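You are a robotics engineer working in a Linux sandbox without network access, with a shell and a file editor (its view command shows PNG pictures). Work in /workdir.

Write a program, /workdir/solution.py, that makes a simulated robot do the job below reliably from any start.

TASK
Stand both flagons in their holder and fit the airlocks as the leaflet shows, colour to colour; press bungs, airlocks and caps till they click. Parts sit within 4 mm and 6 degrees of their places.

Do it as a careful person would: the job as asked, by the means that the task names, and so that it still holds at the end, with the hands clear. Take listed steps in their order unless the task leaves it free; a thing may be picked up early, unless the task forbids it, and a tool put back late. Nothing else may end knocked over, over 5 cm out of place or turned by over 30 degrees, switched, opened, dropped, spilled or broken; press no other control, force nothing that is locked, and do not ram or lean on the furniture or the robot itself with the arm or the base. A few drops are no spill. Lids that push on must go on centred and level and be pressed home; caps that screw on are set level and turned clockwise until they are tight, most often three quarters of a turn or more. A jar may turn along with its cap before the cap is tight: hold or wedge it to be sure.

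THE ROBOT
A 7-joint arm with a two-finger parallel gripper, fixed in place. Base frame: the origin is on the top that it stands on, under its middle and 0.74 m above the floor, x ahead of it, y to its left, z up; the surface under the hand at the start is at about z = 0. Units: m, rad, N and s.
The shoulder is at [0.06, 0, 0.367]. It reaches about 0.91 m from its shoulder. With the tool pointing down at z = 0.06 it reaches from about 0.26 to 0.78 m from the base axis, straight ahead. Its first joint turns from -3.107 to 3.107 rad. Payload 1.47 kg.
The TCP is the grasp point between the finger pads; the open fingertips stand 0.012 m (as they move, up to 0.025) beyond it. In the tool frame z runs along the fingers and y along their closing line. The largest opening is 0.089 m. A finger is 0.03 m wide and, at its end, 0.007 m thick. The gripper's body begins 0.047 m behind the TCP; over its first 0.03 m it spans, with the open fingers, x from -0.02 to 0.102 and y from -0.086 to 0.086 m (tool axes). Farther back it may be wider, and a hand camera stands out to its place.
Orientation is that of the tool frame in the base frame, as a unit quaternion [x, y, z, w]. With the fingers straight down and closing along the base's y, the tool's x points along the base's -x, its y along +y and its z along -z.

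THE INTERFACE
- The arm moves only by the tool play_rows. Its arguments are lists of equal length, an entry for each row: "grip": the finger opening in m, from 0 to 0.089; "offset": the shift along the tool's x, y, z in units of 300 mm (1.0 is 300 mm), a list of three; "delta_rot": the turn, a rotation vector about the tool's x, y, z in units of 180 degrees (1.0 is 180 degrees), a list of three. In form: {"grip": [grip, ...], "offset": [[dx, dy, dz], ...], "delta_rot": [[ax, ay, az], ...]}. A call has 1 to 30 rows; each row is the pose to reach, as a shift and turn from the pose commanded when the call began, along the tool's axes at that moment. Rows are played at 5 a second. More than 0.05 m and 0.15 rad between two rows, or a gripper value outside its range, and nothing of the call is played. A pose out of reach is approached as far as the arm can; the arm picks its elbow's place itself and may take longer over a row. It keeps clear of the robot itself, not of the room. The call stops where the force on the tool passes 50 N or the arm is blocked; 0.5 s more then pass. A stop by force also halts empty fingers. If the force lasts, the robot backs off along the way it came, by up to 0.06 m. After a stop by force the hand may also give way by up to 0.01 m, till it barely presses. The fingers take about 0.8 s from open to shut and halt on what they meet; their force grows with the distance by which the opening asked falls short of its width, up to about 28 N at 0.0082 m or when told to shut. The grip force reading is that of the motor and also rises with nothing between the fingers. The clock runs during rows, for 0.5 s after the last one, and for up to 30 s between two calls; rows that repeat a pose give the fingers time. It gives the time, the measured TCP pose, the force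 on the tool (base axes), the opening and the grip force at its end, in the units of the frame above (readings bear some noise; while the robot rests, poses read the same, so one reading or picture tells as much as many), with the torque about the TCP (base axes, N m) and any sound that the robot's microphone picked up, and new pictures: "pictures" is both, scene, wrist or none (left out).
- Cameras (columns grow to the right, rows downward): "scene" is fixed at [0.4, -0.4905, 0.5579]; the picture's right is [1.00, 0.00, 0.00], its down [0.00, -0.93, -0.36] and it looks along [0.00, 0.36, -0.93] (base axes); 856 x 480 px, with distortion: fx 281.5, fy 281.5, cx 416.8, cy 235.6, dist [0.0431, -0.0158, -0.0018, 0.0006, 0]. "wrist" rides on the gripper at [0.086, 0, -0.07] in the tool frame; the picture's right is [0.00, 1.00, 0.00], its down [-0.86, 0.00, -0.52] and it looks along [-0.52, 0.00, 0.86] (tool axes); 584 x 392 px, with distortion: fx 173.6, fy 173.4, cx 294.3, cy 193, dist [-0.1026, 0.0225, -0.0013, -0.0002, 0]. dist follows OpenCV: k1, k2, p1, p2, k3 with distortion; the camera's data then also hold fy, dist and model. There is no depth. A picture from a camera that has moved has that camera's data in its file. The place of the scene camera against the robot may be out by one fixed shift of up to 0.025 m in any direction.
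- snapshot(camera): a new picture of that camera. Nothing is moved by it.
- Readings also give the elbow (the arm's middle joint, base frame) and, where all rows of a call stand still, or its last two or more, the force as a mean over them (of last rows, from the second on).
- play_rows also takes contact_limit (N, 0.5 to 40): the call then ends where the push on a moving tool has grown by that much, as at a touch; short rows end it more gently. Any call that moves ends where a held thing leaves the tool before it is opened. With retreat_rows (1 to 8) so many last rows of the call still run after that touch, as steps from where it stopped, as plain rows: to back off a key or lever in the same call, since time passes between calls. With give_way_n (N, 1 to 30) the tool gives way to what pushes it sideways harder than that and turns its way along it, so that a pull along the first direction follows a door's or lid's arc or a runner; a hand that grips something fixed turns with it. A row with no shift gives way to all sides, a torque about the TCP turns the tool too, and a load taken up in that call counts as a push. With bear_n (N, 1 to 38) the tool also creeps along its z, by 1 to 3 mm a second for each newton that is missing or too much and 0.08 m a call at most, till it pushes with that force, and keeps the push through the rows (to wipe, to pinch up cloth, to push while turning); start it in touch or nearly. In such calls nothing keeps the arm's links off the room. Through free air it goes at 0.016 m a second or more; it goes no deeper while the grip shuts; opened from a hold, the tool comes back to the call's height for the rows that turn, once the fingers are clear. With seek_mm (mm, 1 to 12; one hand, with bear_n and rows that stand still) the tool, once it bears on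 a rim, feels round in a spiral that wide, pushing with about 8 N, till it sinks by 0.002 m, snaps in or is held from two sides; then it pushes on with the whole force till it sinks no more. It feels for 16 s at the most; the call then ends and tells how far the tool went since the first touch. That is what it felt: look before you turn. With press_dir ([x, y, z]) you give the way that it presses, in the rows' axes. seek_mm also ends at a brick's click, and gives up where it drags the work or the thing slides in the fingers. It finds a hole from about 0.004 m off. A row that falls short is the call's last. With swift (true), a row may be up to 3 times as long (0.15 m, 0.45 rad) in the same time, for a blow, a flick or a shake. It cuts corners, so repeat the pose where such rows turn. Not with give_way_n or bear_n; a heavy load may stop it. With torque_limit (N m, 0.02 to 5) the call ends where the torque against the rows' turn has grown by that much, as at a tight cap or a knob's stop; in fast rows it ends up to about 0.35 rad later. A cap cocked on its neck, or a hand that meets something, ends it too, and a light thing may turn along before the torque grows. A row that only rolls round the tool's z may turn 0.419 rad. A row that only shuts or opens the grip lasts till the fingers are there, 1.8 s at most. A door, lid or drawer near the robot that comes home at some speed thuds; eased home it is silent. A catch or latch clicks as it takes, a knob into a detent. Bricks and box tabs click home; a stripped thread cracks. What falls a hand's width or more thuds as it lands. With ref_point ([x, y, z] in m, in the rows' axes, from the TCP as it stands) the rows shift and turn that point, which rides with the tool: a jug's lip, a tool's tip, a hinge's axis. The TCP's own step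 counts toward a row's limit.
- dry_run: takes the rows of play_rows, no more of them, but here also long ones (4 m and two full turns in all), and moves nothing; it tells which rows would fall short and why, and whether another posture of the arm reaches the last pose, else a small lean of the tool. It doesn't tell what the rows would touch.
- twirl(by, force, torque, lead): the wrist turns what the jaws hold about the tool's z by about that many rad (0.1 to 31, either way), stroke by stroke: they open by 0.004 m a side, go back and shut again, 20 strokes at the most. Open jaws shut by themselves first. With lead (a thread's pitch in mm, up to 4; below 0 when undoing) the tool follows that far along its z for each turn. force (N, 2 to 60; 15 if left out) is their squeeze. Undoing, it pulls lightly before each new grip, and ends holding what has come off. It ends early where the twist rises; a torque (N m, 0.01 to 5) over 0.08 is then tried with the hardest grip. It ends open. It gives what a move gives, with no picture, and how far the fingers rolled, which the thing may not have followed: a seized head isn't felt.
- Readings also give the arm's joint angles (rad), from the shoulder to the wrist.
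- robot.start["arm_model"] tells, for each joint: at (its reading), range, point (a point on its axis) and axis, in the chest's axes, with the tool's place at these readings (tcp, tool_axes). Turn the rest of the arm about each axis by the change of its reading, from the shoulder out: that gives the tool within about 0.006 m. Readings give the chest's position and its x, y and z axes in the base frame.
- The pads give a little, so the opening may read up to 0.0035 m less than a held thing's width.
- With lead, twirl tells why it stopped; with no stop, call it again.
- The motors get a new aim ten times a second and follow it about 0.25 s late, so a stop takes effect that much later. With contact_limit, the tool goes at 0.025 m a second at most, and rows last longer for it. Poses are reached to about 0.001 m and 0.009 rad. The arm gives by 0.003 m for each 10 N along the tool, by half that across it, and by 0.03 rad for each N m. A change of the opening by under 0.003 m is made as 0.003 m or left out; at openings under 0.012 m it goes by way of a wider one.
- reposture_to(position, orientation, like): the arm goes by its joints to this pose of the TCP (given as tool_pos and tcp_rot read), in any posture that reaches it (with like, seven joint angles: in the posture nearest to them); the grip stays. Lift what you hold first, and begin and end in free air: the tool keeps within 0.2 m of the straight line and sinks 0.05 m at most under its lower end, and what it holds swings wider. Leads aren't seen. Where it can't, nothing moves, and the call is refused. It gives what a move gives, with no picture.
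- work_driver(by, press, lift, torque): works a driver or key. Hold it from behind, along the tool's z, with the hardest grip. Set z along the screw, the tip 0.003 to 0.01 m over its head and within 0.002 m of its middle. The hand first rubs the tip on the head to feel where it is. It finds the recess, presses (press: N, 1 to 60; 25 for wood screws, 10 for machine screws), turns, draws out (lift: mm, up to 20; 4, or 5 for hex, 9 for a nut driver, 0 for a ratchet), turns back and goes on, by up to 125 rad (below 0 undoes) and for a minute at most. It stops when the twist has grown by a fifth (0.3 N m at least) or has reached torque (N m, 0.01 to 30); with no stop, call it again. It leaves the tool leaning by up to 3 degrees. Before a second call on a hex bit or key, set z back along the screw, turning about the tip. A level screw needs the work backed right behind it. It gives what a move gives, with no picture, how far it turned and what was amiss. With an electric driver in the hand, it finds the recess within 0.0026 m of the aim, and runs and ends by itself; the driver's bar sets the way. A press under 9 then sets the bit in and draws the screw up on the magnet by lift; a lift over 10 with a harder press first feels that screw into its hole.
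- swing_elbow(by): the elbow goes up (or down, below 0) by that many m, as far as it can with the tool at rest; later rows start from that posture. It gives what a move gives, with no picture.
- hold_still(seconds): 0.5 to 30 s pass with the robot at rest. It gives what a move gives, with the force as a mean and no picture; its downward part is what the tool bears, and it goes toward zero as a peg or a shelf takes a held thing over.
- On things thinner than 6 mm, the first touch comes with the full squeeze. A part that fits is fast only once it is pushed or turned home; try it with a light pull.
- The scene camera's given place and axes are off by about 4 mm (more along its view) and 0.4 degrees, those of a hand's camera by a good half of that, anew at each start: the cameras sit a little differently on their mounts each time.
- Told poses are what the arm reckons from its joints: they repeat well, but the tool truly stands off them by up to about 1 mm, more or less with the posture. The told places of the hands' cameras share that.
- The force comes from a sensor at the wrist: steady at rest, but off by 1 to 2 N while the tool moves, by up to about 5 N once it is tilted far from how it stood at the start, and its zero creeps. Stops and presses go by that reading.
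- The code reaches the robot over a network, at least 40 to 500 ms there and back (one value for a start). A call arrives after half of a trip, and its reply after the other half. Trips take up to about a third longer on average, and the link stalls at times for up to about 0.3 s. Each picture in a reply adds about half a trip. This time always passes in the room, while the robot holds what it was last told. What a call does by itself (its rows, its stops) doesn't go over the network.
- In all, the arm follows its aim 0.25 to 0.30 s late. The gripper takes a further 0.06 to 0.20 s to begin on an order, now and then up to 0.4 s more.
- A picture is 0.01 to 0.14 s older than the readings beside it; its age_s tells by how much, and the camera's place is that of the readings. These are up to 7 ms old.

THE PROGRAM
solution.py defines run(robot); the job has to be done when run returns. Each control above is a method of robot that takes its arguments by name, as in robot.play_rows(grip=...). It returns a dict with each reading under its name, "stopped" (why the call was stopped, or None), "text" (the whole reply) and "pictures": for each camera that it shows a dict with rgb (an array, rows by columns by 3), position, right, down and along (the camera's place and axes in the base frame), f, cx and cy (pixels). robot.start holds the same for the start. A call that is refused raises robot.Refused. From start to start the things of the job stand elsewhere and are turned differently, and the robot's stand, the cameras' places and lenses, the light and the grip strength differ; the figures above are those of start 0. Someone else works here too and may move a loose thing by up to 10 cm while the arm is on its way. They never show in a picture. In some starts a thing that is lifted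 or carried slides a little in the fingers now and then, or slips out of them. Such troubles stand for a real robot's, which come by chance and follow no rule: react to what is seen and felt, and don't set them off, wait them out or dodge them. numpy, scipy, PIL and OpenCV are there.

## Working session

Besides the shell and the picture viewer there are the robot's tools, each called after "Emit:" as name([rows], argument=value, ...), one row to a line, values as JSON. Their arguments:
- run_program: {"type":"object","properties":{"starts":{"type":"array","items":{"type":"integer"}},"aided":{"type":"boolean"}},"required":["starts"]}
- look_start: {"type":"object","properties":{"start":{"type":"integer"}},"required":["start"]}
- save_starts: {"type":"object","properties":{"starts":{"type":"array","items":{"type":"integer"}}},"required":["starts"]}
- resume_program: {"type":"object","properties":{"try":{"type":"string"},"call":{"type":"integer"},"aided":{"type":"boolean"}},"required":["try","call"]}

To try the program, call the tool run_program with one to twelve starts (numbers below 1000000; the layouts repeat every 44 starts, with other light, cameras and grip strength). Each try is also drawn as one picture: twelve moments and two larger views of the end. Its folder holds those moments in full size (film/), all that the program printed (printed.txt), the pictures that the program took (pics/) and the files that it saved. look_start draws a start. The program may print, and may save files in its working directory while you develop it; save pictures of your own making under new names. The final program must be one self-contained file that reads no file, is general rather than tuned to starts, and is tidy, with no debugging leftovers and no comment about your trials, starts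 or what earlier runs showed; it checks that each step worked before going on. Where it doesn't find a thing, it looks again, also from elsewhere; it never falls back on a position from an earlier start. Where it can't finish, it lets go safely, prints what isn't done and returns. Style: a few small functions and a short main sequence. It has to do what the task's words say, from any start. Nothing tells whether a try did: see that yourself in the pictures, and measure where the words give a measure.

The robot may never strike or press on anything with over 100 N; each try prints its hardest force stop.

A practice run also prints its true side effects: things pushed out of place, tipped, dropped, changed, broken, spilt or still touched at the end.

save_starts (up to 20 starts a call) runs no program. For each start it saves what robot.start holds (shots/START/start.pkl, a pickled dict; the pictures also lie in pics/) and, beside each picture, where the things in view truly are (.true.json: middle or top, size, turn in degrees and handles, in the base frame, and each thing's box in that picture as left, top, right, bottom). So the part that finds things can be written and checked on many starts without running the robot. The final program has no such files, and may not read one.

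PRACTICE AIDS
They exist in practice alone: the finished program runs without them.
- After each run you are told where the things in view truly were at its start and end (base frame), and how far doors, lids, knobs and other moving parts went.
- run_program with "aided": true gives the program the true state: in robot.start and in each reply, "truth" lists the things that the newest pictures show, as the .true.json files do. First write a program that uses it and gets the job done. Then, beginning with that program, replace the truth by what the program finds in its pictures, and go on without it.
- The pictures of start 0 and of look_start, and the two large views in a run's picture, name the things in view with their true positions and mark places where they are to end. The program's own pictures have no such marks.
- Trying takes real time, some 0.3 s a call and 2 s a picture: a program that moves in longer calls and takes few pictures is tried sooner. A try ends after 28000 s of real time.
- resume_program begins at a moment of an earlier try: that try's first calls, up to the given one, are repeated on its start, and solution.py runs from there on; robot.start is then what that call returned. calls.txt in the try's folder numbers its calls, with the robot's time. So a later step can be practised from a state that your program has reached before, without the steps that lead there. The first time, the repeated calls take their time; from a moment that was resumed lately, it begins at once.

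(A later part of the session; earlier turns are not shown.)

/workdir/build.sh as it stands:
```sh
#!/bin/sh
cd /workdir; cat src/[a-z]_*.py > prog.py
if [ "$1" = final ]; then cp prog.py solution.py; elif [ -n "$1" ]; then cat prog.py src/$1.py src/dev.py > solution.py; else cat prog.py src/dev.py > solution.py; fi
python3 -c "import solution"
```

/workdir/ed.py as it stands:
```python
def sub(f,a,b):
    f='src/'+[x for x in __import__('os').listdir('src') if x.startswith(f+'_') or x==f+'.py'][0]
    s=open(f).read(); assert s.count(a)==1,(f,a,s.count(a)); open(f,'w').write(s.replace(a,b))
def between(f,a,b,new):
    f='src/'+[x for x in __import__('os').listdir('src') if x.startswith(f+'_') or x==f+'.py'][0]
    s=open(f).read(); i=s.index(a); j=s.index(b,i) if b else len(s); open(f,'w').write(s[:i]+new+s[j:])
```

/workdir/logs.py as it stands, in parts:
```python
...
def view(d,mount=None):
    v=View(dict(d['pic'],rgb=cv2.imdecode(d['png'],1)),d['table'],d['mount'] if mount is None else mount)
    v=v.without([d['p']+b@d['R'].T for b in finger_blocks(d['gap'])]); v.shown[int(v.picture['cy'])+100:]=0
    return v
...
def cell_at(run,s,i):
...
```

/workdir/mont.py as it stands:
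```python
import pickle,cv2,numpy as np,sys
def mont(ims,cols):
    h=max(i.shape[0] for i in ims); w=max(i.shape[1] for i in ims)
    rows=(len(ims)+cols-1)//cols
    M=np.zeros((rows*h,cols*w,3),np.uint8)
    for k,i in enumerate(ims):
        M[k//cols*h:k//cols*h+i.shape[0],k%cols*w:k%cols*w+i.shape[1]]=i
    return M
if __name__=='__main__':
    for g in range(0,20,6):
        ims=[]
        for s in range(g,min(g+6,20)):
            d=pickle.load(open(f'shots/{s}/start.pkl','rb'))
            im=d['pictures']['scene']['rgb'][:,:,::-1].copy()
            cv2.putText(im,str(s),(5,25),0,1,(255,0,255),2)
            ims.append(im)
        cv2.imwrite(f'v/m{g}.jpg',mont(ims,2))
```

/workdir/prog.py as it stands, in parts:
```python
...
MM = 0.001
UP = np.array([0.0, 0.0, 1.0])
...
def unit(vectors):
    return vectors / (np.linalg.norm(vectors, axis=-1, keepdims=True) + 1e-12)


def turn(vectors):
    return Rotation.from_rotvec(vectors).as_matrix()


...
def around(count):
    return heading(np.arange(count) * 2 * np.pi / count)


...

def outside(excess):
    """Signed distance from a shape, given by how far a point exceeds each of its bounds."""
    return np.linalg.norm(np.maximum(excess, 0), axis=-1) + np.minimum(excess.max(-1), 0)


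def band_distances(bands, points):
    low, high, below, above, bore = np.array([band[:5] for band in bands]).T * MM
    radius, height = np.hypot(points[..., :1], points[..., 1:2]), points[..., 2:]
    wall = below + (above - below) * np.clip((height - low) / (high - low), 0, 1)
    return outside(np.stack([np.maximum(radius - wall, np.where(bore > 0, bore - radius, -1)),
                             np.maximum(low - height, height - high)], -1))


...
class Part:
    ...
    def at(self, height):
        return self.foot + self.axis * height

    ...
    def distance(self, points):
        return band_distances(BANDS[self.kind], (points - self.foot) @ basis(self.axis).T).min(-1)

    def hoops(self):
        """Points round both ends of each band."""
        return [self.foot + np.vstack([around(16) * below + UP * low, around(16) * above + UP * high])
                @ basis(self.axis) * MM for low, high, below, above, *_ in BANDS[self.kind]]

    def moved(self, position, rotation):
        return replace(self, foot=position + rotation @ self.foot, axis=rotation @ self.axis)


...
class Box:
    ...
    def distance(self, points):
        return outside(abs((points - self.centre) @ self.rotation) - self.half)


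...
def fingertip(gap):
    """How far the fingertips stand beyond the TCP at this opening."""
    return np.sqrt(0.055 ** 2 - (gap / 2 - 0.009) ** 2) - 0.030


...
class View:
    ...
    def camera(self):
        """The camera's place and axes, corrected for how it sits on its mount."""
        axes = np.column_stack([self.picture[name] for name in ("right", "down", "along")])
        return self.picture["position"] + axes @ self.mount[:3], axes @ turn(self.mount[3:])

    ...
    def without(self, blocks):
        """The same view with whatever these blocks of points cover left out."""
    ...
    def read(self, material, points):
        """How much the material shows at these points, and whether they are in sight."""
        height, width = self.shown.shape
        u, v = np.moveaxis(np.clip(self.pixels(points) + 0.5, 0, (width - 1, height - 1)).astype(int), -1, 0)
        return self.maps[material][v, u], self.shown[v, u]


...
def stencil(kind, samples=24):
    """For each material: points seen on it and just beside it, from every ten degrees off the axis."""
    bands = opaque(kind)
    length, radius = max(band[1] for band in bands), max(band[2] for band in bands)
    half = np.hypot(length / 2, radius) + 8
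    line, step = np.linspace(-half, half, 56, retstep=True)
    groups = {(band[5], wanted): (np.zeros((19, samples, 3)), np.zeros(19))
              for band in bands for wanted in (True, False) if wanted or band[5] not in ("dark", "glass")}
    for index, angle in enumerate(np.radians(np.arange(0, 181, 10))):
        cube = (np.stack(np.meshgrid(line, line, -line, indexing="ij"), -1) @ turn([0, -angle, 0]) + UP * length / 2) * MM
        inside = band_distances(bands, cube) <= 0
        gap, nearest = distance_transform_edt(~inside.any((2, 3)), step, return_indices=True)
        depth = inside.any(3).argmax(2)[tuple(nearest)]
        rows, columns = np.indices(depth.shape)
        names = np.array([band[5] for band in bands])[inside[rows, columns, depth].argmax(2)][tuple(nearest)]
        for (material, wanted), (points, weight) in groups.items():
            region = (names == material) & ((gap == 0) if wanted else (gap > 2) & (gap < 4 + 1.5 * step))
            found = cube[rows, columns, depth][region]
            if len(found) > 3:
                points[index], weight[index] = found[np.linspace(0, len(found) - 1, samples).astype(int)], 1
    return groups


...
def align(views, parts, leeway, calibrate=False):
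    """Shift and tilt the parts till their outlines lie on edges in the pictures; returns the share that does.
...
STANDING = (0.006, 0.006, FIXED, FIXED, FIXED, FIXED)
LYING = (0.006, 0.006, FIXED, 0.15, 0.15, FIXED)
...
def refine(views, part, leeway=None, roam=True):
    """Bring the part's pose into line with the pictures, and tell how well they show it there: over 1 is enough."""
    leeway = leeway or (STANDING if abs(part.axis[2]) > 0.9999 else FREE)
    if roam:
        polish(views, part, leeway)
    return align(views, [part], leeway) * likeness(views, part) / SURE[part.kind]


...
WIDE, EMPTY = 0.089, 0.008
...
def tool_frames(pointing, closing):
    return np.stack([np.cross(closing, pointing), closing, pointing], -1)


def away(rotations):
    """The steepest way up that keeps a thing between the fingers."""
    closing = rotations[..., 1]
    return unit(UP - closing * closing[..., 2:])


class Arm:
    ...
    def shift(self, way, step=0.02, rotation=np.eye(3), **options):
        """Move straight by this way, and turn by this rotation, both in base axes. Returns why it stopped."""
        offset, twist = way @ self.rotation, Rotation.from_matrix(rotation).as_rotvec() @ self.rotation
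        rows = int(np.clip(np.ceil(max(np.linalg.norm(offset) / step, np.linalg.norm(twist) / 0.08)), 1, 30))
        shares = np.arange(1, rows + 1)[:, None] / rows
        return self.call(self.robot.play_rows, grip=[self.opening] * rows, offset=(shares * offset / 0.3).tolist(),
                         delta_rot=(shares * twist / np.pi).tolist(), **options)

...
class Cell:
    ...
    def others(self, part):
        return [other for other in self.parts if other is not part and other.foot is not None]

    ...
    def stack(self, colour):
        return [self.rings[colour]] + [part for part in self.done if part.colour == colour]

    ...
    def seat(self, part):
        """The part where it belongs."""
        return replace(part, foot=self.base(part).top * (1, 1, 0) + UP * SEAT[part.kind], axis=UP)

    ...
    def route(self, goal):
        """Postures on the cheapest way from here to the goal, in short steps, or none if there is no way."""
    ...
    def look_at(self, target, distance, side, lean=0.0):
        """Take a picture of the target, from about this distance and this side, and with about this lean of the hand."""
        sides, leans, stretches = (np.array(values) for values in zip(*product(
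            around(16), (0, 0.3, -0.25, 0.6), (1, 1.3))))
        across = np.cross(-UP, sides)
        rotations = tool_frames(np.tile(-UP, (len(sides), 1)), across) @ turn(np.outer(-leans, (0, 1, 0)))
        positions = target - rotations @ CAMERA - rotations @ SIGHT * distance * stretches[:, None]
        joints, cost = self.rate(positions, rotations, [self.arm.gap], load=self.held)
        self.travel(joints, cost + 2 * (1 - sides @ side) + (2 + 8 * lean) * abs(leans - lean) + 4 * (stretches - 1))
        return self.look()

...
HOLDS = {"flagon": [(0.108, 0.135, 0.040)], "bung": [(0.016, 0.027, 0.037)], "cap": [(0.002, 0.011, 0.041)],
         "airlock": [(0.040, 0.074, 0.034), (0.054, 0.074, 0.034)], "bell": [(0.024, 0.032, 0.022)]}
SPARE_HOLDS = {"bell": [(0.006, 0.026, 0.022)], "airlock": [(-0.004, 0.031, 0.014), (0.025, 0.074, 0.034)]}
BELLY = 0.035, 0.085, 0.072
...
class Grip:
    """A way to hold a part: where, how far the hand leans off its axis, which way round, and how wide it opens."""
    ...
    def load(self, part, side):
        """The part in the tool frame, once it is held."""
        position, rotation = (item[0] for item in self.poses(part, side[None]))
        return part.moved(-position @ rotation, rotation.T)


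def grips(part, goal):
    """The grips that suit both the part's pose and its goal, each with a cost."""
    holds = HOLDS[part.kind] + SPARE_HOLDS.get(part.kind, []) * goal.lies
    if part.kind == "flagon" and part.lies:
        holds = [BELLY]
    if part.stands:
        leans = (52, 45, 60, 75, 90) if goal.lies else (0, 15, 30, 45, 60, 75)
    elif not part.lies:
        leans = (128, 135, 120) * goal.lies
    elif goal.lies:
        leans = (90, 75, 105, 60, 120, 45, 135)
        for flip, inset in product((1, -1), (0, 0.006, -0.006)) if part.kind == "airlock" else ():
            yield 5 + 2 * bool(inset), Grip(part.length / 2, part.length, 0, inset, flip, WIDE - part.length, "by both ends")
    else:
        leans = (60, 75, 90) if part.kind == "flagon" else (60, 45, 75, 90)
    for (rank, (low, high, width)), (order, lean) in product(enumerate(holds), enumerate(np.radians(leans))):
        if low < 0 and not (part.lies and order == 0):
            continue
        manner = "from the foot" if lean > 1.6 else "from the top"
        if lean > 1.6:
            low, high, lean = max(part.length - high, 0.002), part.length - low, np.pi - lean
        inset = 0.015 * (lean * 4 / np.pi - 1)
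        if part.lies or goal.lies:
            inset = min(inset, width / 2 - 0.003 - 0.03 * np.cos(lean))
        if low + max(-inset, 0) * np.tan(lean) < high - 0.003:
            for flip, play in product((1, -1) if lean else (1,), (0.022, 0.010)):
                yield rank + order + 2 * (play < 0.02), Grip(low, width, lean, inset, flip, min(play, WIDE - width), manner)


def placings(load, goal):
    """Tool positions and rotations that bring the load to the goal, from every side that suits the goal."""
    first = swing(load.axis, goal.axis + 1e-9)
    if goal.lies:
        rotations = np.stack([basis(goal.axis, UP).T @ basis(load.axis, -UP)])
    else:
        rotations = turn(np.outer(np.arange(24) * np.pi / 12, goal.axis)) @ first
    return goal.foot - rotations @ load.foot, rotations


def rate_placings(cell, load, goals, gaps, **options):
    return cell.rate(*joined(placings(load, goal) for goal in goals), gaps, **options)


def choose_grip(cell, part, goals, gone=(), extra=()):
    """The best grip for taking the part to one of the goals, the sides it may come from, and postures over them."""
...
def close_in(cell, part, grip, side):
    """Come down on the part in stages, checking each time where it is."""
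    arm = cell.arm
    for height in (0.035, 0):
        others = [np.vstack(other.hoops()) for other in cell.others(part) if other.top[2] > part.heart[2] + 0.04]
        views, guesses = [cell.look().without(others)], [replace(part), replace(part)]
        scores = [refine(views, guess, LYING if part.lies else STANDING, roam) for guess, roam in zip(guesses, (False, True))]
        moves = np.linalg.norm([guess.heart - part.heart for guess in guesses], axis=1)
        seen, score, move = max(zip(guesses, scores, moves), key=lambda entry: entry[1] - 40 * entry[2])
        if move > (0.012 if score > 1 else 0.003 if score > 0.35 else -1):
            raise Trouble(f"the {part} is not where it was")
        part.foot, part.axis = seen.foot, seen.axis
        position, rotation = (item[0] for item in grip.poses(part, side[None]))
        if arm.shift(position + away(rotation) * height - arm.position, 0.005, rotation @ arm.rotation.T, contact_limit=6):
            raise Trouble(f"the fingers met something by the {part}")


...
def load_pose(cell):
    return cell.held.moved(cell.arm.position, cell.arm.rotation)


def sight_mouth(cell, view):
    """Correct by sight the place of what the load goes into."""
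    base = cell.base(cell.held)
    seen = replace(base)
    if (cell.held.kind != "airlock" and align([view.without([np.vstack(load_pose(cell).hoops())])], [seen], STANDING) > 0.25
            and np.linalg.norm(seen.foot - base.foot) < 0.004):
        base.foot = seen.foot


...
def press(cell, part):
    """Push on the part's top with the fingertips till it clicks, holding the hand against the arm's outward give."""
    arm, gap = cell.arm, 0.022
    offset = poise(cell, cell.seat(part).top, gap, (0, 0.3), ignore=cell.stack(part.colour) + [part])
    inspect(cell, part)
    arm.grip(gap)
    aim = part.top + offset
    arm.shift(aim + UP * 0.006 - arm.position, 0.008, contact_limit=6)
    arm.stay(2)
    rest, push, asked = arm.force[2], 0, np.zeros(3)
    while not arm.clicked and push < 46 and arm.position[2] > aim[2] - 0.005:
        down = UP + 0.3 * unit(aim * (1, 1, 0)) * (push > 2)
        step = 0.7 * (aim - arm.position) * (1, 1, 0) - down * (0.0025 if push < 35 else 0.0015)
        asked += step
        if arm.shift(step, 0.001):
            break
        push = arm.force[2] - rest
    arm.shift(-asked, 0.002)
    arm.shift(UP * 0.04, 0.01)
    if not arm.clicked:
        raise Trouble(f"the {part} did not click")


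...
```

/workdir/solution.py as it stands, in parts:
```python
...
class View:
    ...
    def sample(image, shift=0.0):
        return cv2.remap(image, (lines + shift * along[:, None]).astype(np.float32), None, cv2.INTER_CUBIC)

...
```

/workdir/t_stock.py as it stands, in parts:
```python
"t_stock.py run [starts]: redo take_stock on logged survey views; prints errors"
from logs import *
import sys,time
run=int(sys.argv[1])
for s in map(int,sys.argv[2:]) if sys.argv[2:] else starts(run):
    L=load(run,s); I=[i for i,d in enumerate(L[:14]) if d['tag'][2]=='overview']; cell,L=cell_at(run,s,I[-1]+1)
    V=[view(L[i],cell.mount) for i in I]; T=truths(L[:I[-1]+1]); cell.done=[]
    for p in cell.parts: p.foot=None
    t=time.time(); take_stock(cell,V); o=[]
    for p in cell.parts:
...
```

```bash
cd /workdir; sed -n "405,424p;444,459p;476,500p" runs/037_start101/trace.txt | cut -c1-130; echo; n=$(grep -n "!! let_in\|!! insert" runs/037_start95/trace.txt | head -1 | cut -d: -f1); sed -n "$((n-16)),$((n+12))p" runs/037_start95/trace.txt | cut -c1-170
```

```text
  237 reposture travel p [ 219.6 -463.9  377.9] F [ 0.9  0.  -0.7] gap 47.2  [-0.78, 0.15, -0.04, 1.97, -1.0, 1.47, 2.16]
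  238 reposture travel p [ 205.1 -444.3  296.5] F [ 0.5  0.  -0.1] gap 47.2  [-1.03, 0.14, -0.0, 2.0, -0.5, 1.23, 2.15]
  239 reposture travel p [ 209.  -471.6  279.4] F [ 0.2 -0.2  0.1] gap 47.2  [-1.18, 0.13, -0.09, 2.02, 0.02, 0.99, 2.13]
LOOK 48 inspect press
align yellow airlock 0.67 [ 209.1 -471.7  140. ]
inspect yellow airlock ok [ 209.1 -471.7  140. ] [0. 0. 1.] err [ 2.1 -0.7 -1. ] truetilt 0
  241 stay grip p [ 209.1 -471.5  279. ] F [ 0.3  0.1 -0.2] gap 22.4 
  242 shift press p [ 208.3 -471.3  245.2] F [ 0.2  0.  -0.1] gap 22.4 
  243 stay press p [ 208.3 -471.4  245.5] F [0.1 0.  0. ] gap 22.4 
  244 shift press p [ 209.  -471.6  242.5] F [ 0.2  0.1 -0.3] gap 22.4 
  245 shift press p [ 208.9 -472.1  240.6] F [ 0.4 -0.1  0.7] gap 22.4 
  246 shift press p [ 209.4 -472.8  240.4] F [-0.4  0.5  5.3] gap 22.4 
  247 shift press p [ 209.5 -472.1  240.4] F [-0.3  0.4  7.6] gap 22.4 
  248 shift press p [ 209.4 -471.8  240.3] F [ 0.   0.4 11.9] gap 22.4 
  249 shift press p [ 209.1 -471.7  240.2] F [ 0.5  0.6 14.5] gap 22.7 
  250 shift press p [ 209.5 -470.5  239.6] F [-0.1  4.7 20.5] gap 22.7 
  251 shift press p [ 209.2 -470.8  240.5] F [0.  0.6 2.8] gap 22.4 stopped in row 1: the held thing left the tool; the commanded 
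  252 shift press p [ 211.4 -474.5  259.3] F [ 0.3  0.1 -0.2] gap 22.4 
  253 shift press p [ 210.9 -474.1  300.2] F [ 0.3  0.  -0.1] gap 22.4 
!! press the yellow airlock did not click
align yellow airlock 0.58 [ 208.  -470.5  140. ]
inspect yellow airlock ok [ 208.  -470.5  140. ] [0. 0. 1.] err [ 1.   1.5 -1. ] truetilt 0
  267 stay grip p [ 208.7 -470.7  278.8] F [ 0.4  0.1 -0.1] gap 22.4 
  268 shift press p [ 208.4 -470.7  245. ] F [0.4 0.2 0. ] gap 22.4 
  269 stay press p [ 208.4 -470.7  245.3] F [0.4 0.2 0.1] gap 22.4 
  270 shift press p [ 207.9 -470.6  243. ] F [ 0.4  0.4 -0.1] gap 22.4 
  271 shift press p [ 207.8 -470.7  240.7] F [0.3 0.1 0.2] gap 22.4 
  272 shift press p [ 208.  -471.5  240.5] F [-0.3  1.9  5.6] gap 22.4 
  273 shift press p [ 208.1 -470.5  240.5] F [0.1 0.1 7.6] gap 22.4 
  274 shift press p [ 208.1 -470.7  240.4] F [-0.4  1.5 12.6] gap 22.4 
  275 shift press p [ 207.9 -470.7  240.3] F [-0.1  1.6 15.2] gap 22.7 
  276 shift press p [ 206.5 -470.   239.4] F [-1.3  3.6 18.7] gap 23.7 
  277 shift press p [ 206.8 -470.7  241.2] F [-0.5  1.   2.1] gap 18.5 stopped in row 3: the held thing left the tool; the command
  278 shift press p [ 207.2 -471.   240.7] F [ 0.2 -0.1 -0.5] gap 22.4 stopped in row 1: the held thing left the tool; the command
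  279 shift press p [ 206.8 -470.4  280.9] F [ 0.3  0.2 -0.2] gap 22.4 
!! press the yellow airlock did not click
search yellow airlock ok [ 207.6 -471.6  140. ] [0. 0. 1.] err [-0.4  0.4 -1. ] truetilt 0
  291 reposture travel p [ 209.  -471.1  278.4] F [ 0.4  0.1 -0.4] gap 22.4  [-1.19, 0.13, -0.08, 2.03, 0.02, 0.98, 0.82]
LOOK 56 inspect press
align yellow airlock 0.51 [ 208.6 -470.1  140. ]
inspect yellow airlock ok [ 208.6 -470.1  140. ] [0. 0. 1.] err [ 0.6  1.9 -1. ] truetilt 0
  293 stay grip p [ 208.9 -471.3  278.9] F [0.3 0.  0. ] gap 22.4 
  294 shift press p [ 207.7 -469.6  244.9] F [0.4 0.1 0. ] gap 22.4 
  295 stay press p [ 207.8 -469.7  245.3] F [ 0.4  0.1 -0.1] gap 22.4 
  296 shift press p [ 208.5 -470.3  242.9] F [0.4 0.1 0.1] gap 22.4 
  297 shift press p [ 209.  -469.9  240.8] F [0.4 0.3 1.5] gap 22.4 
  298 shift press p [ 208.8 -470.   240.6] F [0.6 0.8 5.5] gap 22.4 
  299 shift press p [ 208.7 -470.3  240.6] F [0.4 2.  8.8] gap 22.4 
  300 shift press p [ 208.7 -470.7  240.3] F [ 0.4  3.1 13.2] gap 22.4 
  301 shift press p [ 208.8 -470.3  240.2] F [ 0.   2.1 15.9] gap 22.7 
  302 shift press p [ 207.1 -469.4  239.6] F [-1.   4.3 20.6] gap 23.1 
  303 shift press p [ 207.5 -469.5  240.1] F [-2.1  5.3 24.3] gap 18.5 
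  304 shift press p [ 207.8 -469.7  239.9] F [-3.1  5.7 27.8] gap 18.5 
  305 shift press p [ 208.4 -470.   239.2] F [-3.5  6.4 31.2] gap 18.9  heard: snap
  306 shift press p [ 208.2 -470.4  244.8] F [ 0.6  0.2 -0.2] gap 21.6 
  307 shift press p [ 207.9 -470.   284.8] F [ 0.3  0.2 -0.5] gap 21.6 
press yellow airlock ok
LOOK 57 inspect fit
align yellow airlock 0.63 [ 207.6 -470.6  140. ]
inspect yellow airlock ok [ 207.6 -470.6  140. ] [0. 0. 1.] err [-0.4  1.4  0. ] truetilt 0
choose_grip red airlock lean 60 flip 1 low 0.04 play 0.022 cost 0.2

refine red cap n1 2.2 foot [ 495.9 -110.4    0. ] tilt 0.0 err [-0.1  0.6 -0.5] truetilt 0
  313 shift close_in p [ 496.6 -109.    29.6] F [ 0.7  0.1 -0.6] gap 62.4 
  314 stay grip p [ 496.5 -109.1   29.5] F [ 0.9  0.  -0.2] gap 40.8 
  315 shift pick p [ 495.9 -109.    78.8] F [ 0.2  0.3 -0.8] gap 40.8 
pick red cap ok
  316 reposture travel p [ 495.9 -108.3  278.2] F [ 0.3  0.1 -0.7] gap 40.8  [-0.13, -0.03, -0.0, 2.25, -0.33, 0.92, -1.51]
  317 reposture travel p [ 358.7 -133.9  277.6] F [0.6 0.1 0.2] gap 39.6  [-0.27, -0.25, -0.06, 2.42, -0.17, 1.19, -0.5]
LOOK 57 insert fit
sight_load [ 357.5 -134.4  246.8] [ 0.1  0.1 57.3] err [ 0.5 -0.4  2.3] truetilt 3
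align red airlock 0.51 [ 357.  -135.3  140. ]
sight_mouth [ 357.  -135.3  140. ] err [-1.  -0.3  0. ] truetilt 0
  319 shift bring p [ 359.3 -134.6  248.9] F [0.1 0.1 0.3] gap 39.6 
  320 shift let_in p [ 359.7 -134.5  241.1] F [0.8 0.6 1. ] gap 39.6 stopped in row 19: the force on the tool changed by as much as was asked; the commanded pose now lies
  321 stay let_in p [ 359.9 -134.5  241. ] F [0.1 0.7 2.7] gap 39.6 
  322 stay let_in p [ 358.6 -136.1  241. ] F [1.3 1.  1.2] gap 39.6  the tool went since the first touch: [-0.0011, -0.0017, 0.0]
  323 stay let_in p [ 359.  -130.8  240.5] F [ 0.4 -1.3  3.6] gap 39.6  the tool went since the first touch: [0.0003, 0.0057, -0.0005]
!! insert the red cap did not go in
!! fit the red cap did not go in
  324 shift let_go p [ 358.7 -130.6  289.1] F [0.5 0.3 0. ] gap 39.6 
choose_grip red cap lean 0 flip 1 low 0.002 play 0.022 cost 0.5
  325 reposture travel p [417.   61.7 210.1] F [0.2 0.  0.3] gap 39.6  [-0.08, -0.01, 0.17, 2.4, 0.18, 0.99, 0.49]
  326 reposture travel p [417.3  61.5  90.6] F [0.2 0.4 0.4] gap 39.6  [0.1, 0.3, 0.0, 2.44, 0.26, 0.63, 0.4]
  327 shift put_down p [417.8  60.7  32.4] F [0.3 0.2 1. ] gap 39.6 stopped in row 27: the force on the tool changed by as much as was asked; the commanded pose now lies 
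  328 stay grip p [417.7  60.7  32.4] F [0.4 0.1 0.5] gap 43.6 
  329 stay grip p [417.7  60.7  32.4] F [0.4 0.1 0.5] gap 53.6 
  330 shift release p [417.   60.7  82.4] F [0.3 0.3 0.6] gap 53.6 
put_down ok
  331 reposture travel p [436.6  53.1 209.6] F [0.4 0.2 0.1] gap 53.6  [0.16, -0.11, -0.02, 2.53, -0.01, 0.71, 0.54]
LOOK 58 look_at look_round
```

```bash
cd /workdir; for r in 027 028 029 030 031 037; do cat runs/${r}_start*/printed.txt 2>/dev/null; done | grep Setback | sed 's/yellow //; s/red //; s/(.*//' | sort | uniq -c | sort -rn
```

```text
     23 Setback: there is no room to take the airlock.
     14 Setback: there is no room to take the bung.
      9 Setback: there is no clear way for the arm.
      7 Setback: the airlock is not in sight.
      6 Setback: the flagon is not where it was.
      6 Setback: the bell is not where it was.
      6 Setback: the arm was stopped on its way 
      4 Setback: the flagon does not sit in its place.
      4 Setback: the bell did not go in.
      4 Setback: the airlock did not click.
      3 Setback: the flagon is not in sight.
      3 Setback: the flagon did not come up 
      2 Setback: the bung did not come up 
      1 Setback: the fingers met something by the airlock.
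      1 Setback: the fingers did not close on the bell.
      1 Setback: the cap is not where it was.
      1 Setback: the cap did not go in.
      1 Setback: the bung is not where it was.
      1 Setback: the bell does not sit in its place.
      1 Setback: the bell did not come up 
      1 Setback: the airlock did not go in.
      1 Setback: the airlock did not come up 
```

```bash
cd /workdir; cat t8.py; timeout 550 python3 t8.py 37
```

```text
from logs import *
import sys
for run in map(int,sys.argv[1:]):
  for s in starts(run):
    L=load(run,s); tr=open(f'runs/{run:03d}_start{s}/trace.txt').read()
    for k in (0,1):
        o=[]
        for i,d in enumerate(L):
            if d['centre'] is None: continue
            c=rings_of(d)[k].foot; t=[x for x in d['truth'] or [] if np.linalg.norm((x['centre']-c)[:2])<.01]
            b=[x for x in t if 'bell' in x['name'] and x['centre'][2]<.2]; a=[x for x in t if x['name'].endswith('flagon')]
            if b and a:
                m='%.1f/%d'%(np.linalg.norm(np.subtract(b[0]['centre'],a[0]['centre'])[:2])*1e3,b[0]['tilt'])
                if not o or o[-1].split(':')[1]!=m: o.append(f"{d['tag'][0][:4]}{len(d['done'])}{d['tag'][1][:2]}:{m}")
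        if o: print(run,s,k,*o)
37 63 0 insp6fi:1.4/0 insp8pr:1.0/0
37 63 1 insp7fi:0.0/0 insp9fi:1.0/0
37 84 0 insp6fi:0.0/0
37 84 1 insp7fi:1.4/0
37 87 0 insp6fi:1.0/0
37 87 1 insp7fi:0.0/0 insp9fi:1.0/0
37 88 0 insp6fi:0.0/0
37 88 1 insp7fi:1.4/0
37 95 0 insp6fi:1.0/0
37 95 1 insp7fi:1.0/0 look9lo:3.6/0
37 101 0 insp6fi:2.2/0
37 101 1 insp7fi:1.0/0
37 111 0 insp6fi:1.0/0 insp8fi:1.4/0
37 111 1 insp7fi:1.0/0
37 112 0 insp6fi:0.0/0
37 112 1 insp7fi:1.0/0
37 115 0 insp6fi:0.0/0
37 115 1 insp7fi:1.0/0
37 118 0 insp6fi:1.0/0
37 118 1 insp7fi:0.0/0 insp9fi:1.0/0
37 130 0 insp6fi:1.4/0 insp8fi:2.0/0
37 130 1 insp7fi:1.0/0
```

```bash
cd /workdir; cat > e1.py <<'E'
from ed import *
sub('g','''    rest, push, asked = arm.force[2], 0, np.zeros(3)
    while not arm.clicked and push < 46 and arm.position[2] > aim[2] - 0.005:
        down = UP + 0.3 * unit(aim * (1, 1, 0)) * (push > 2)
        step = 0.7 * (aim - arm.position) * (1, 1, 0) - down * (0.0025 if push < 35 else 0.0015)
        asked += step
        if arm.shift(step, 0.001):
            break
        push = arm.force[2] - rest
''','''    rest, asked = arm.force[2], np.zeros(3)
    for _ in range(40):
        push = arm.force[2] - rest
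        if arm.clicked or push > 46 or arm.position[2] < aim[2] - 0.005:
            break
        down = UP + 0.3 * unit(aim * (1, 1, 0)) * (push > 2)
        step = 0.7 * (aim - arm.position) * (1, 1, 0) - down * (0.0025 if push < 35 else 0.0015)
        asked = np.zeros(3) if arm.shift(step, 0.001) else asked + step
''')
E
python3 e1.py; ./build.sh; awk 'length>120{print FILENAME": "FNR": "length": "$0}' src/[a-z]_*.py; python3 -m pyflakes prog.py; python3 - <<'E'
import re,collections
s=open('/workdir/prog.py').read()
c=collections.Counter(re.findall(r'[A-Za-z_]\w*',s))
print([w for w in set(re.findall(r'def (\w+)',s)+re.findall(r'\b([A-Z_]{3,})\b',s)+re.findall(r'self\.(\w+)',s)) if c[w]<2])
import ast
t=ast.parse(s); print(sorted([(n.end_lineno-n.lineno+1,n.name) for n in ast.walk(t) if isinstance(n,ast.FunctionDef)])[-12:], sum(isinstance(n,ast.FunctionDef) for n in ast.walk(t)))
E
```

```text
src/b_vision.py: 111: 122:         cube = (np.stack(np.meshgrid(line, line, -line, indexing="ij"), -1) @ turn([0, -angle, 0]) + UP * length / 2) * MM
src/c_fit.py: 22: 122:     hits = (band_distances(bands, beside[:, :, None] + rays[:, None, None] * depths) < 0.4 * MM).reshape(len(rays), 2, -1)
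src/d_arm.py: 94: 124:             miss = np.c_[positions - reached, 0.3 * Rotation.from_matrix(rotations @ turned.transpose(0, 2, 1)).as_rotvec()]
src/d_arm.py: 97: 125:             step = (effect @ np.linalg.solve(effect.transpose(0, 2, 1) @ effect + 1e-4 * np.eye(6), miss[..., None]))[..., 0]
src/e_cell.py: 45: 122:         return part.foot is not None and part.axis[2] > 0.994 and np.linalg.norm(part.foot - self.seat(part).foot) < 0.005
src/e_cell.py: 63: 123:                  for first, second in ((flange, places[:, 6]), (places[:, 6], places[:, 4]), (places[:, 4], places[:, 3]))]
src/e_cell.py: 87: 121:         return joints, worst + 0.2 * abs(joints - arm.joints).max(1) + 0.8 * self.setbacks * self.luck.random(len(worst))
src/e_cell.py: 92: 121:         end, rise, out = (np.array(values) for values in zip(*product((0, 1), (0.05, 0.12, 0.2, 0.3), (0, 0.08, -0.08))))
src/e_cell.py: 110: 124:         tilts = np.arccos(np.clip(ups @ self.held.axis, -1, 1)) if self.held and self.held.kind == "flagon" else np.zeros(2)
src/e_cell.py: 140: 121:         """Take a picture of the target, from about this distance and this side, and with about this lean of the hand."""
src/f_find.py: 21: 122:     """Rise clear of everything and find the holder: if need be from higher up, turned round, or with the fixed camera."""
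src/f_find.py: 97: 123:     askew = [(unit(side + UP * slope), 0) for side in around(12) for slope in {"bung": [0.46], "cap": [2.5]}.get(kind, [])]
src/g_hand.py: 26: 122:             return (part.at(self.low) + sides * (fingertip(self.width) - 0.006) + np.cross(part.axis, sides) * self.inset,
src/g_hand.py: 53: 125:             yield 5 + 2 * bool(inset), Grip(part.length / 2, part.length, 0, inset, flip, WIDE - part.length, "by both ends")
src/g_hand.py: 67: 124:                 yield rank + order + 2 * (play < 0.02), Grip(low, width, lean, inset, flip, min(play, WIDE - width), manner)
src/g_hand.py: 96: 122:             total = bias + cost.min() + rate_placings(cell, grip.load(part, sides[0]), goals, gaps[:1], heights=(0, 0.05),
src/g_hand.py: 109: 126:         scores = [refine(views, guess, LYING if part.lies else STANDING, roam) for guess, roam in zip(guesses, (False, True))]
src/g_hand.py: 116: 123:         if arm.shift(position + away(rotation) * height - arm.position, 0.005, rotation @ arm.rotation.T, contact_limit=6):
src/g_hand.py: 146: 124:     if (cell.held.kind != "airlock" and align([view.without([np.vstack(load_pose(cell).hoops())])], [seen], STANDING) > 0.25
src/g_hand.py: 157: 123:         cell.held = guesses[np.argmax(shares + np.array([0.08, 0, 0]))].moved(-arm.position @ arm.rotation, arm.rotation.T)
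src/g_hand.py: 210: 121:     """Lower the load into its mouth. Where it catches on the rim, lean on it lightly, then feel round for the way in."""
src/z_main.py: 5: 121:     near = sorted((other for other in cell.others(part) if other not in cell.done and other.distance(part.heart) < 0.12),
src/z_main.py: 87: 122:         print(f"Stopped after {trouble}. Not done:", ", ".join(str(part) for part in cell.parts if part not in cell.done))
['INTER_CUBIC', 'run', '__str__']
[(17, 'route'), (18, 'search'), (19, 'clearance'), (20, 'locate'), (21, 'inverse'), (21, 'nearest_edges'), (21, 'press'), (21, 'stencil'), (23, 'outline'), (24, 'candidates'), (27, 'grips'), (35, 'align')] 128
python3.13: No module named pyflakes
```

```bash
cd /workdir; cp -r src src_bak7; cat > e1.py <<'E'
from ed import *
sub('b','''        cube = (np.stack(np.meshgrid(line, line, -line, indexing="ij"), -1) @ turn([0, -angle, 0]) + UP * length / 2) * MM
''','''        cube = (grid @ turn([0, -angle, 0]) + UP * length / 2) * MM
''')
sub('b','''    groups = {(band[5], wanted)''','''    grid = np.stack(np.meshgrid(line, line, -line, indexing="ij"), -1)
    groups = {(band[5], wanted)''')
sub('c','''    hits = (band_distances(bands, beside[:, :, None] + rays[:, None, None] * depths) < 0.4 * MM).reshape(len(rays), 2, -1)
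''','''    hits = band_distances(bands, beside[:, :, None] + rays[:, None, None] * depths).reshape(len(rays), 2, -1) < 0.4 * MM
''')
sub('d','''            miss = np.c_[positions - reached, 0.3 * Rotation.from_matrix(rotations @ turned.transpose(0, 2, 1)).as_rotvec()]
''','''            twist = Rotation.from_matrix(rotations @ turned.transpose(0, 2, 1)).as_rotvec()
            miss = np.c_[positions - reached, 0.3 * twist]
''')
sub('d','''            step = (effect @ np.linalg.solve(effect.transpose(0, 2, 1) @ effect + 1e-4 * np.eye(6), miss[..., None]))[..., 0]
''','''            damped = effect.transpose(0, 2, 1) @ effect + 1e-4 * np.eye(6)
            step = (effect @ np.linalg.solve(damped, miss[..., None]))[..., 0]
''')
sub('e','''        return part.foot is not None and part.axis[2] > 0.994 and np.linalg.norm(part.foot - self.seat(part).foot) < 0.005
''','''        return (part.foot is not None and part.axis[2] > 0.994
                and np.linalg.norm(part.foot - self.seat(part).foot) < 0.005)
''')
sub('e','''                 for first, second in ((flange, places[:, 6]), (places[:, 6], places[:, 4]), (places[:, 4], places[:, 3]))]
''','''                 for first, second in pairwise([flange, places[:, 6], places[:, 4], places[:, 3]])]
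''')
sub('e','''        return joints, worst + 0.2 * abs(joints - arm.joints).max(1) + 0.8 * self.setbacks * self.luck.random(len(worst))
''','''        variety = 0.8 * self.setbacks * self.luck.random(len(worst))
        return joints, worst + 0.2 * abs(joints - arm.joints).max(1) + variety
''')
sub('e','''        end, rise, out = (np.array(values) for values in zip(*product((0, 1), (0.05, 0.12, 0.2, 0.3), (0, 0.08, -0.08))))
''','''        end, rise, out = combinations((0, 1), (0.05, 0.12, 0.2, 0.3), (0, 0.08, -0.08))
''')
sub('e','''        sides, leans, stretches = (np.array(values) for values in zip(*product(
            around(16), (0, 0.3, -0.25, 0.6), (1, 1.3))))
''','''        sides, leans, stretches = combinations(around(16), (0, 0.3, -0.25, 0.6), (1, 1.3))
''')
sub('a','''def outside(excess):''','''def combinations(*choices):
    return [np.array(values) for values in zip(*product(*choices))]


def outside(excess):''')
sub('e','''        tilts = np.arccos(np.clip(ups @ self.held.axis, -1, 1)) if self.held and self.held.kind == "flagon" else np.zeros(2)
''','''        spills = self.held and self.held.kind == "flagon"
        tilts = np.arccos(np.clip(ups @ self.held.axis, -1, 1)) if spills else np.zeros(2)
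''')
sub('e','''"""Take a picture of the target, from about this distance and this side, and with about this lean of the hand."""''',
 '''"""Take a picture of the target, from about this distance and side, and with about this lean of the hand."""''')
sub('f','''"""Rise clear of everything and find the holder: if need be from higher up, turned round, or with the fixed camera."""''',
 '''"""Rise clear of everything and find the holder: if need be from higher, turned round, or by the fixed camera."""''')
sub('f','''    askew = [(unit(side + UP * slope), 0) for side in around(12) for slope in {"bung": [0.46], "cap": [2.5]}.get(kind, [])]
''','''    slopes = {"bung": [0.46], "cap": [2.5]}.get(kind, [])
    askew = [(unit(side + UP * slope), 0) for side in around(12) for slope in slopes]
''')
sub('g','''            return (part.at(self.low) + sides * (fingertip(self.width) - 0.006) + np.cross(part.axis, sides) * self.inset,
                    tool_frames(-sides, np.tile(self.flip * part.axis, (len(sides), 1))))
''','''            middle = part.at(self.low) + np.cross(part.axis, sides) * self.inset
            return (middle + sides * (fingertip(self.width) - 0.006),
                    tool_frames(-sides, np.tile(self.flip * part.axis, (len(sides), 1))))
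''')
between('g','''def grips(part, goal):''','''def placings(''','''def leans(part, goal):
    """How far the hand may lean off the part's axis in order to bring it to the goal, the best angles first."""
    if part.stands:
        return np.radians((52, 45, 60, 75, 90) if goal.lies else (0, 15, 30, 45, 60, 75))
    if not part.lies:
        return np.radians((128, 135, 120) * goal.lies)
    if goal.lies:
        return np.radians((90, 75, 105, 60, 120, 45, 135))
    return np.radians((60, 75, 90) if part.kind == "flagon" else (60, 45, 75, 90))


def grips(part, goal):
    """The grips that suit both the part's pose and its goal, each with a cost."""
    holds = HOLDS[part.kind] + SPARE_HOLDS.get(part.kind, []) * goal.lies
    if part.kind == "flagon" and part.lies:
        holds = [BELLY]
    if part.kind == "airlock" and part.lies and goal.lies:
        for flip, inset in product((1, -1), (0, 0.006, -0.006)):
            grip = Grip(part.length / 2, part.length, 0, inset, flip, WIDE - part.length, "by both ends")
            yield 5 + 2 * bool(inset), grip
    for (rank, (low, high, width)), (order, lean) in product(enumerate(holds), enumerate(leans(part, goal))):
        if low < 0 and not (part.lies and order == 0):
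            continue
        manner = "from the foot" if lean > 1.6 else "from the top"
        if lean > 1.6:
            low, high, lean = max(part.length - high, 0.002), part.length - low, np.pi - lean
        inset = 0.015 * (lean * 4 / np.pi - 1)
        if part.lies or goal.lies:
            inset = min(inset, width / 2 - 0.003 - 0.03 * np.cos(lean))
        if low + max(-inset, 0) * np.tan(lean) < high - 0.003:
            for flip, play in product((1, -1) if lean else (1,), (0.022, 0.010)):
                grip = Grip(low, width, lean, inset, flip, min(play, WIDE - width), manner)
                yield rank + order + 2 * (play < 0.02), grip


''')
sub('g','def leans(part, goal):','def grip_leans(part, goal):')
sub('g','enumerate(leans(part, goal))','enumerate(grip_leans(part, goal))')
sub('g','''            total = bias + cost.min() + rate_placings(cell, grip.load(part, sides[0]), goals, gaps[:1], heights=(0, 0.05),
                                                      ignore=[part, *gone, *cell.stack(part.colour)])[1].min()
            if total < least:
''','''            placing = rate_placings(cell, grip.load(part, sides[0]), goals, gaps[:1], heights=(0, 0.05),
                                    ignore=[part, *gone, *cell.stack(part.colour)])[1]
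            if (total := bias + cost.min() + placing.min()) < least:
''')
sub('g','''    arm = cell.arm
    for height in (0.035, 0):
''','''    arm, leeway = cell.arm, LYING if part.lies else STANDING
    for height in (0.035, 0):
''')
sub('g','''        scores = [refine(views, guess, LYING if part.lies else STANDING, roam) for guess, roam in zip(guesses, (False, True))]
''','''        scores = [refine(views, guess, leeway, roam) for guess, roam in zip(guesses, (False, True))]
''')
sub('g','''        if arm.shift(position + away(rotation) * height - arm.position, 0.005, rotation @ arm.rotation.T, contact_limit=6):
''','''        way = position + away(rotation) * height - arm.position
        if arm.shift(way, 0.005, rotation @ arm.rotation.T, contact_limit=6):
''')
sub('g','''    seen = replace(base)
    if (cell.held.kind != "airlock" and align([view.without([np.vstack(load_pose(cell).hoops())])], [seen], STANDING) > 0.25
''','''    seen, views = replace(base), [view.without([np.vstack(load_pose(cell).hoops())])]
    if (cell.held.kind != "airlock" and align(views, [seen], STANDING) > 0.25
''')
sub('g','''        cell.held = guesses[np.argmax(shares + np.array([0.08, 0, 0]))].moved(-arm.position @ arm.rotation, arm.rotation.T)
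''','''        seen = guesses[np.argmax(shares + np.array([0.08, 0, 0]))]
        cell.held = seen.moved(-arm.position @ arm.rotation, arm.rotation.T)
''')
sub('g','''"""Lower the load into its mouth. Where it catches on the rim, lean on it lightly, then feel round for the way in."""''',
 '''"""Lower the load into its mouth. Where it catches on the rim, lean on it lightly, then feel for the way in."""''')
sub('z','''    near = sorted((other for other in cell.others(part) if other not in cell.done and other.distance(part.heart) < 0.12),
                  key=lambda other: other.distance(part.heart))
''','''    near = [other for other in cell.others(part) if other not in cell.done and other.distance(part.heart) < 0.12]
    near.sort(key=lambda other: other.distance(part.heart))
''')
sub('z','''        print(f"Stopped after {trouble}. Not done:", ", ".join(str(part) for part in cell.parts if part not in cell.done))
''','''        print(f"Stopped after {trouble}. Not done:", ", ".join(map(str, cell.parts[len(cell.done):])))
''')
E
python3 e1.py; ./build.sh; awk 'length>120{print FILENAME": "FNR": "length": "$0}' src/[a-z]_*.py; wc -l prog.py; timeout 400 python3 t_stock.py 37 63 84; timeout 100 python3 - <<'E'
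from logs import *
cell,L=cell_at(37,63,9)
for p in cell.parts[2:]:
    g=choose_grip(cell,p,[cell.seat(p)]); print(p,g and g[0])
print(len(cell.route(cell.arm.joints+.3)))
E
```

```text
1354 prog.py
63 25s 1 1 1 1 1 1 0 0 1 1
84 20s 1 1 1 1 2 2 1 2 1 1
yellow bung Grip(low=0.016, width=0.037, lean=np.float64(0.2617993877991494), inset=np.float64(-0.01), flip=1, play=0.022, manner='from the top')
red bung Grip(low=0.016, width=0.037, lean=np.float64(0.0), inset=np.float64(-0.015), flip=1, play=0.022, manner='from the top')
yellow airlock Grip(low=0.04, width=0.034, lean=np.float64(1.5707963267948966), inset=np.float64(0.014), flip=1, play=0.022, manner='from the top')
red airlock Grip(low=0.054, width=0.034, lean=np.float64(1.0471975511965976), inset=np.float64(-0.0010000000000000009), flip=-1, play=0.01, manner='from the top')
yellow bell Grip(low=0.024, width=0.022, lean=np.float64(0.0), inset=np.float64(-0.015), flip=1, play=0.022, manner='from the top')
red bell Grip(low=0.024, width=0.022, lean=np.float64(0.2617993877991494), inset=np.float64(-0.01), flip=-1, play=0.022, manner='from the top')
yellow cap Grip(low=0.002, width=0.041, lean=np.float64(0.5235987755982988), inset=np.float64(-0.005), flip=1, play=0.022, manner='from the top')
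red cap Grip(low=0.002, width=0.041, lean=np.float64(0.2617993877991494), inset=np.float64(-0.01), flip=-1, play=0.022, manner='from the top')
1
```

```bash
cd /workdir; ./build.sh final; grep -n "truth\|pickle\|open(" solution.py; python3 -c "
import random; s=random.sample(range(1000,1000000),12); print(s,[x%44 for x in s])"
```

```text
[673541, 263158, 916575, 440328, 716908, 611714, 681466, 577470, 210665, 575749, 997993, 981870] [33, 38, 11, 20, 16, 26, 38, 14, 37, 9, 29, 10]
```

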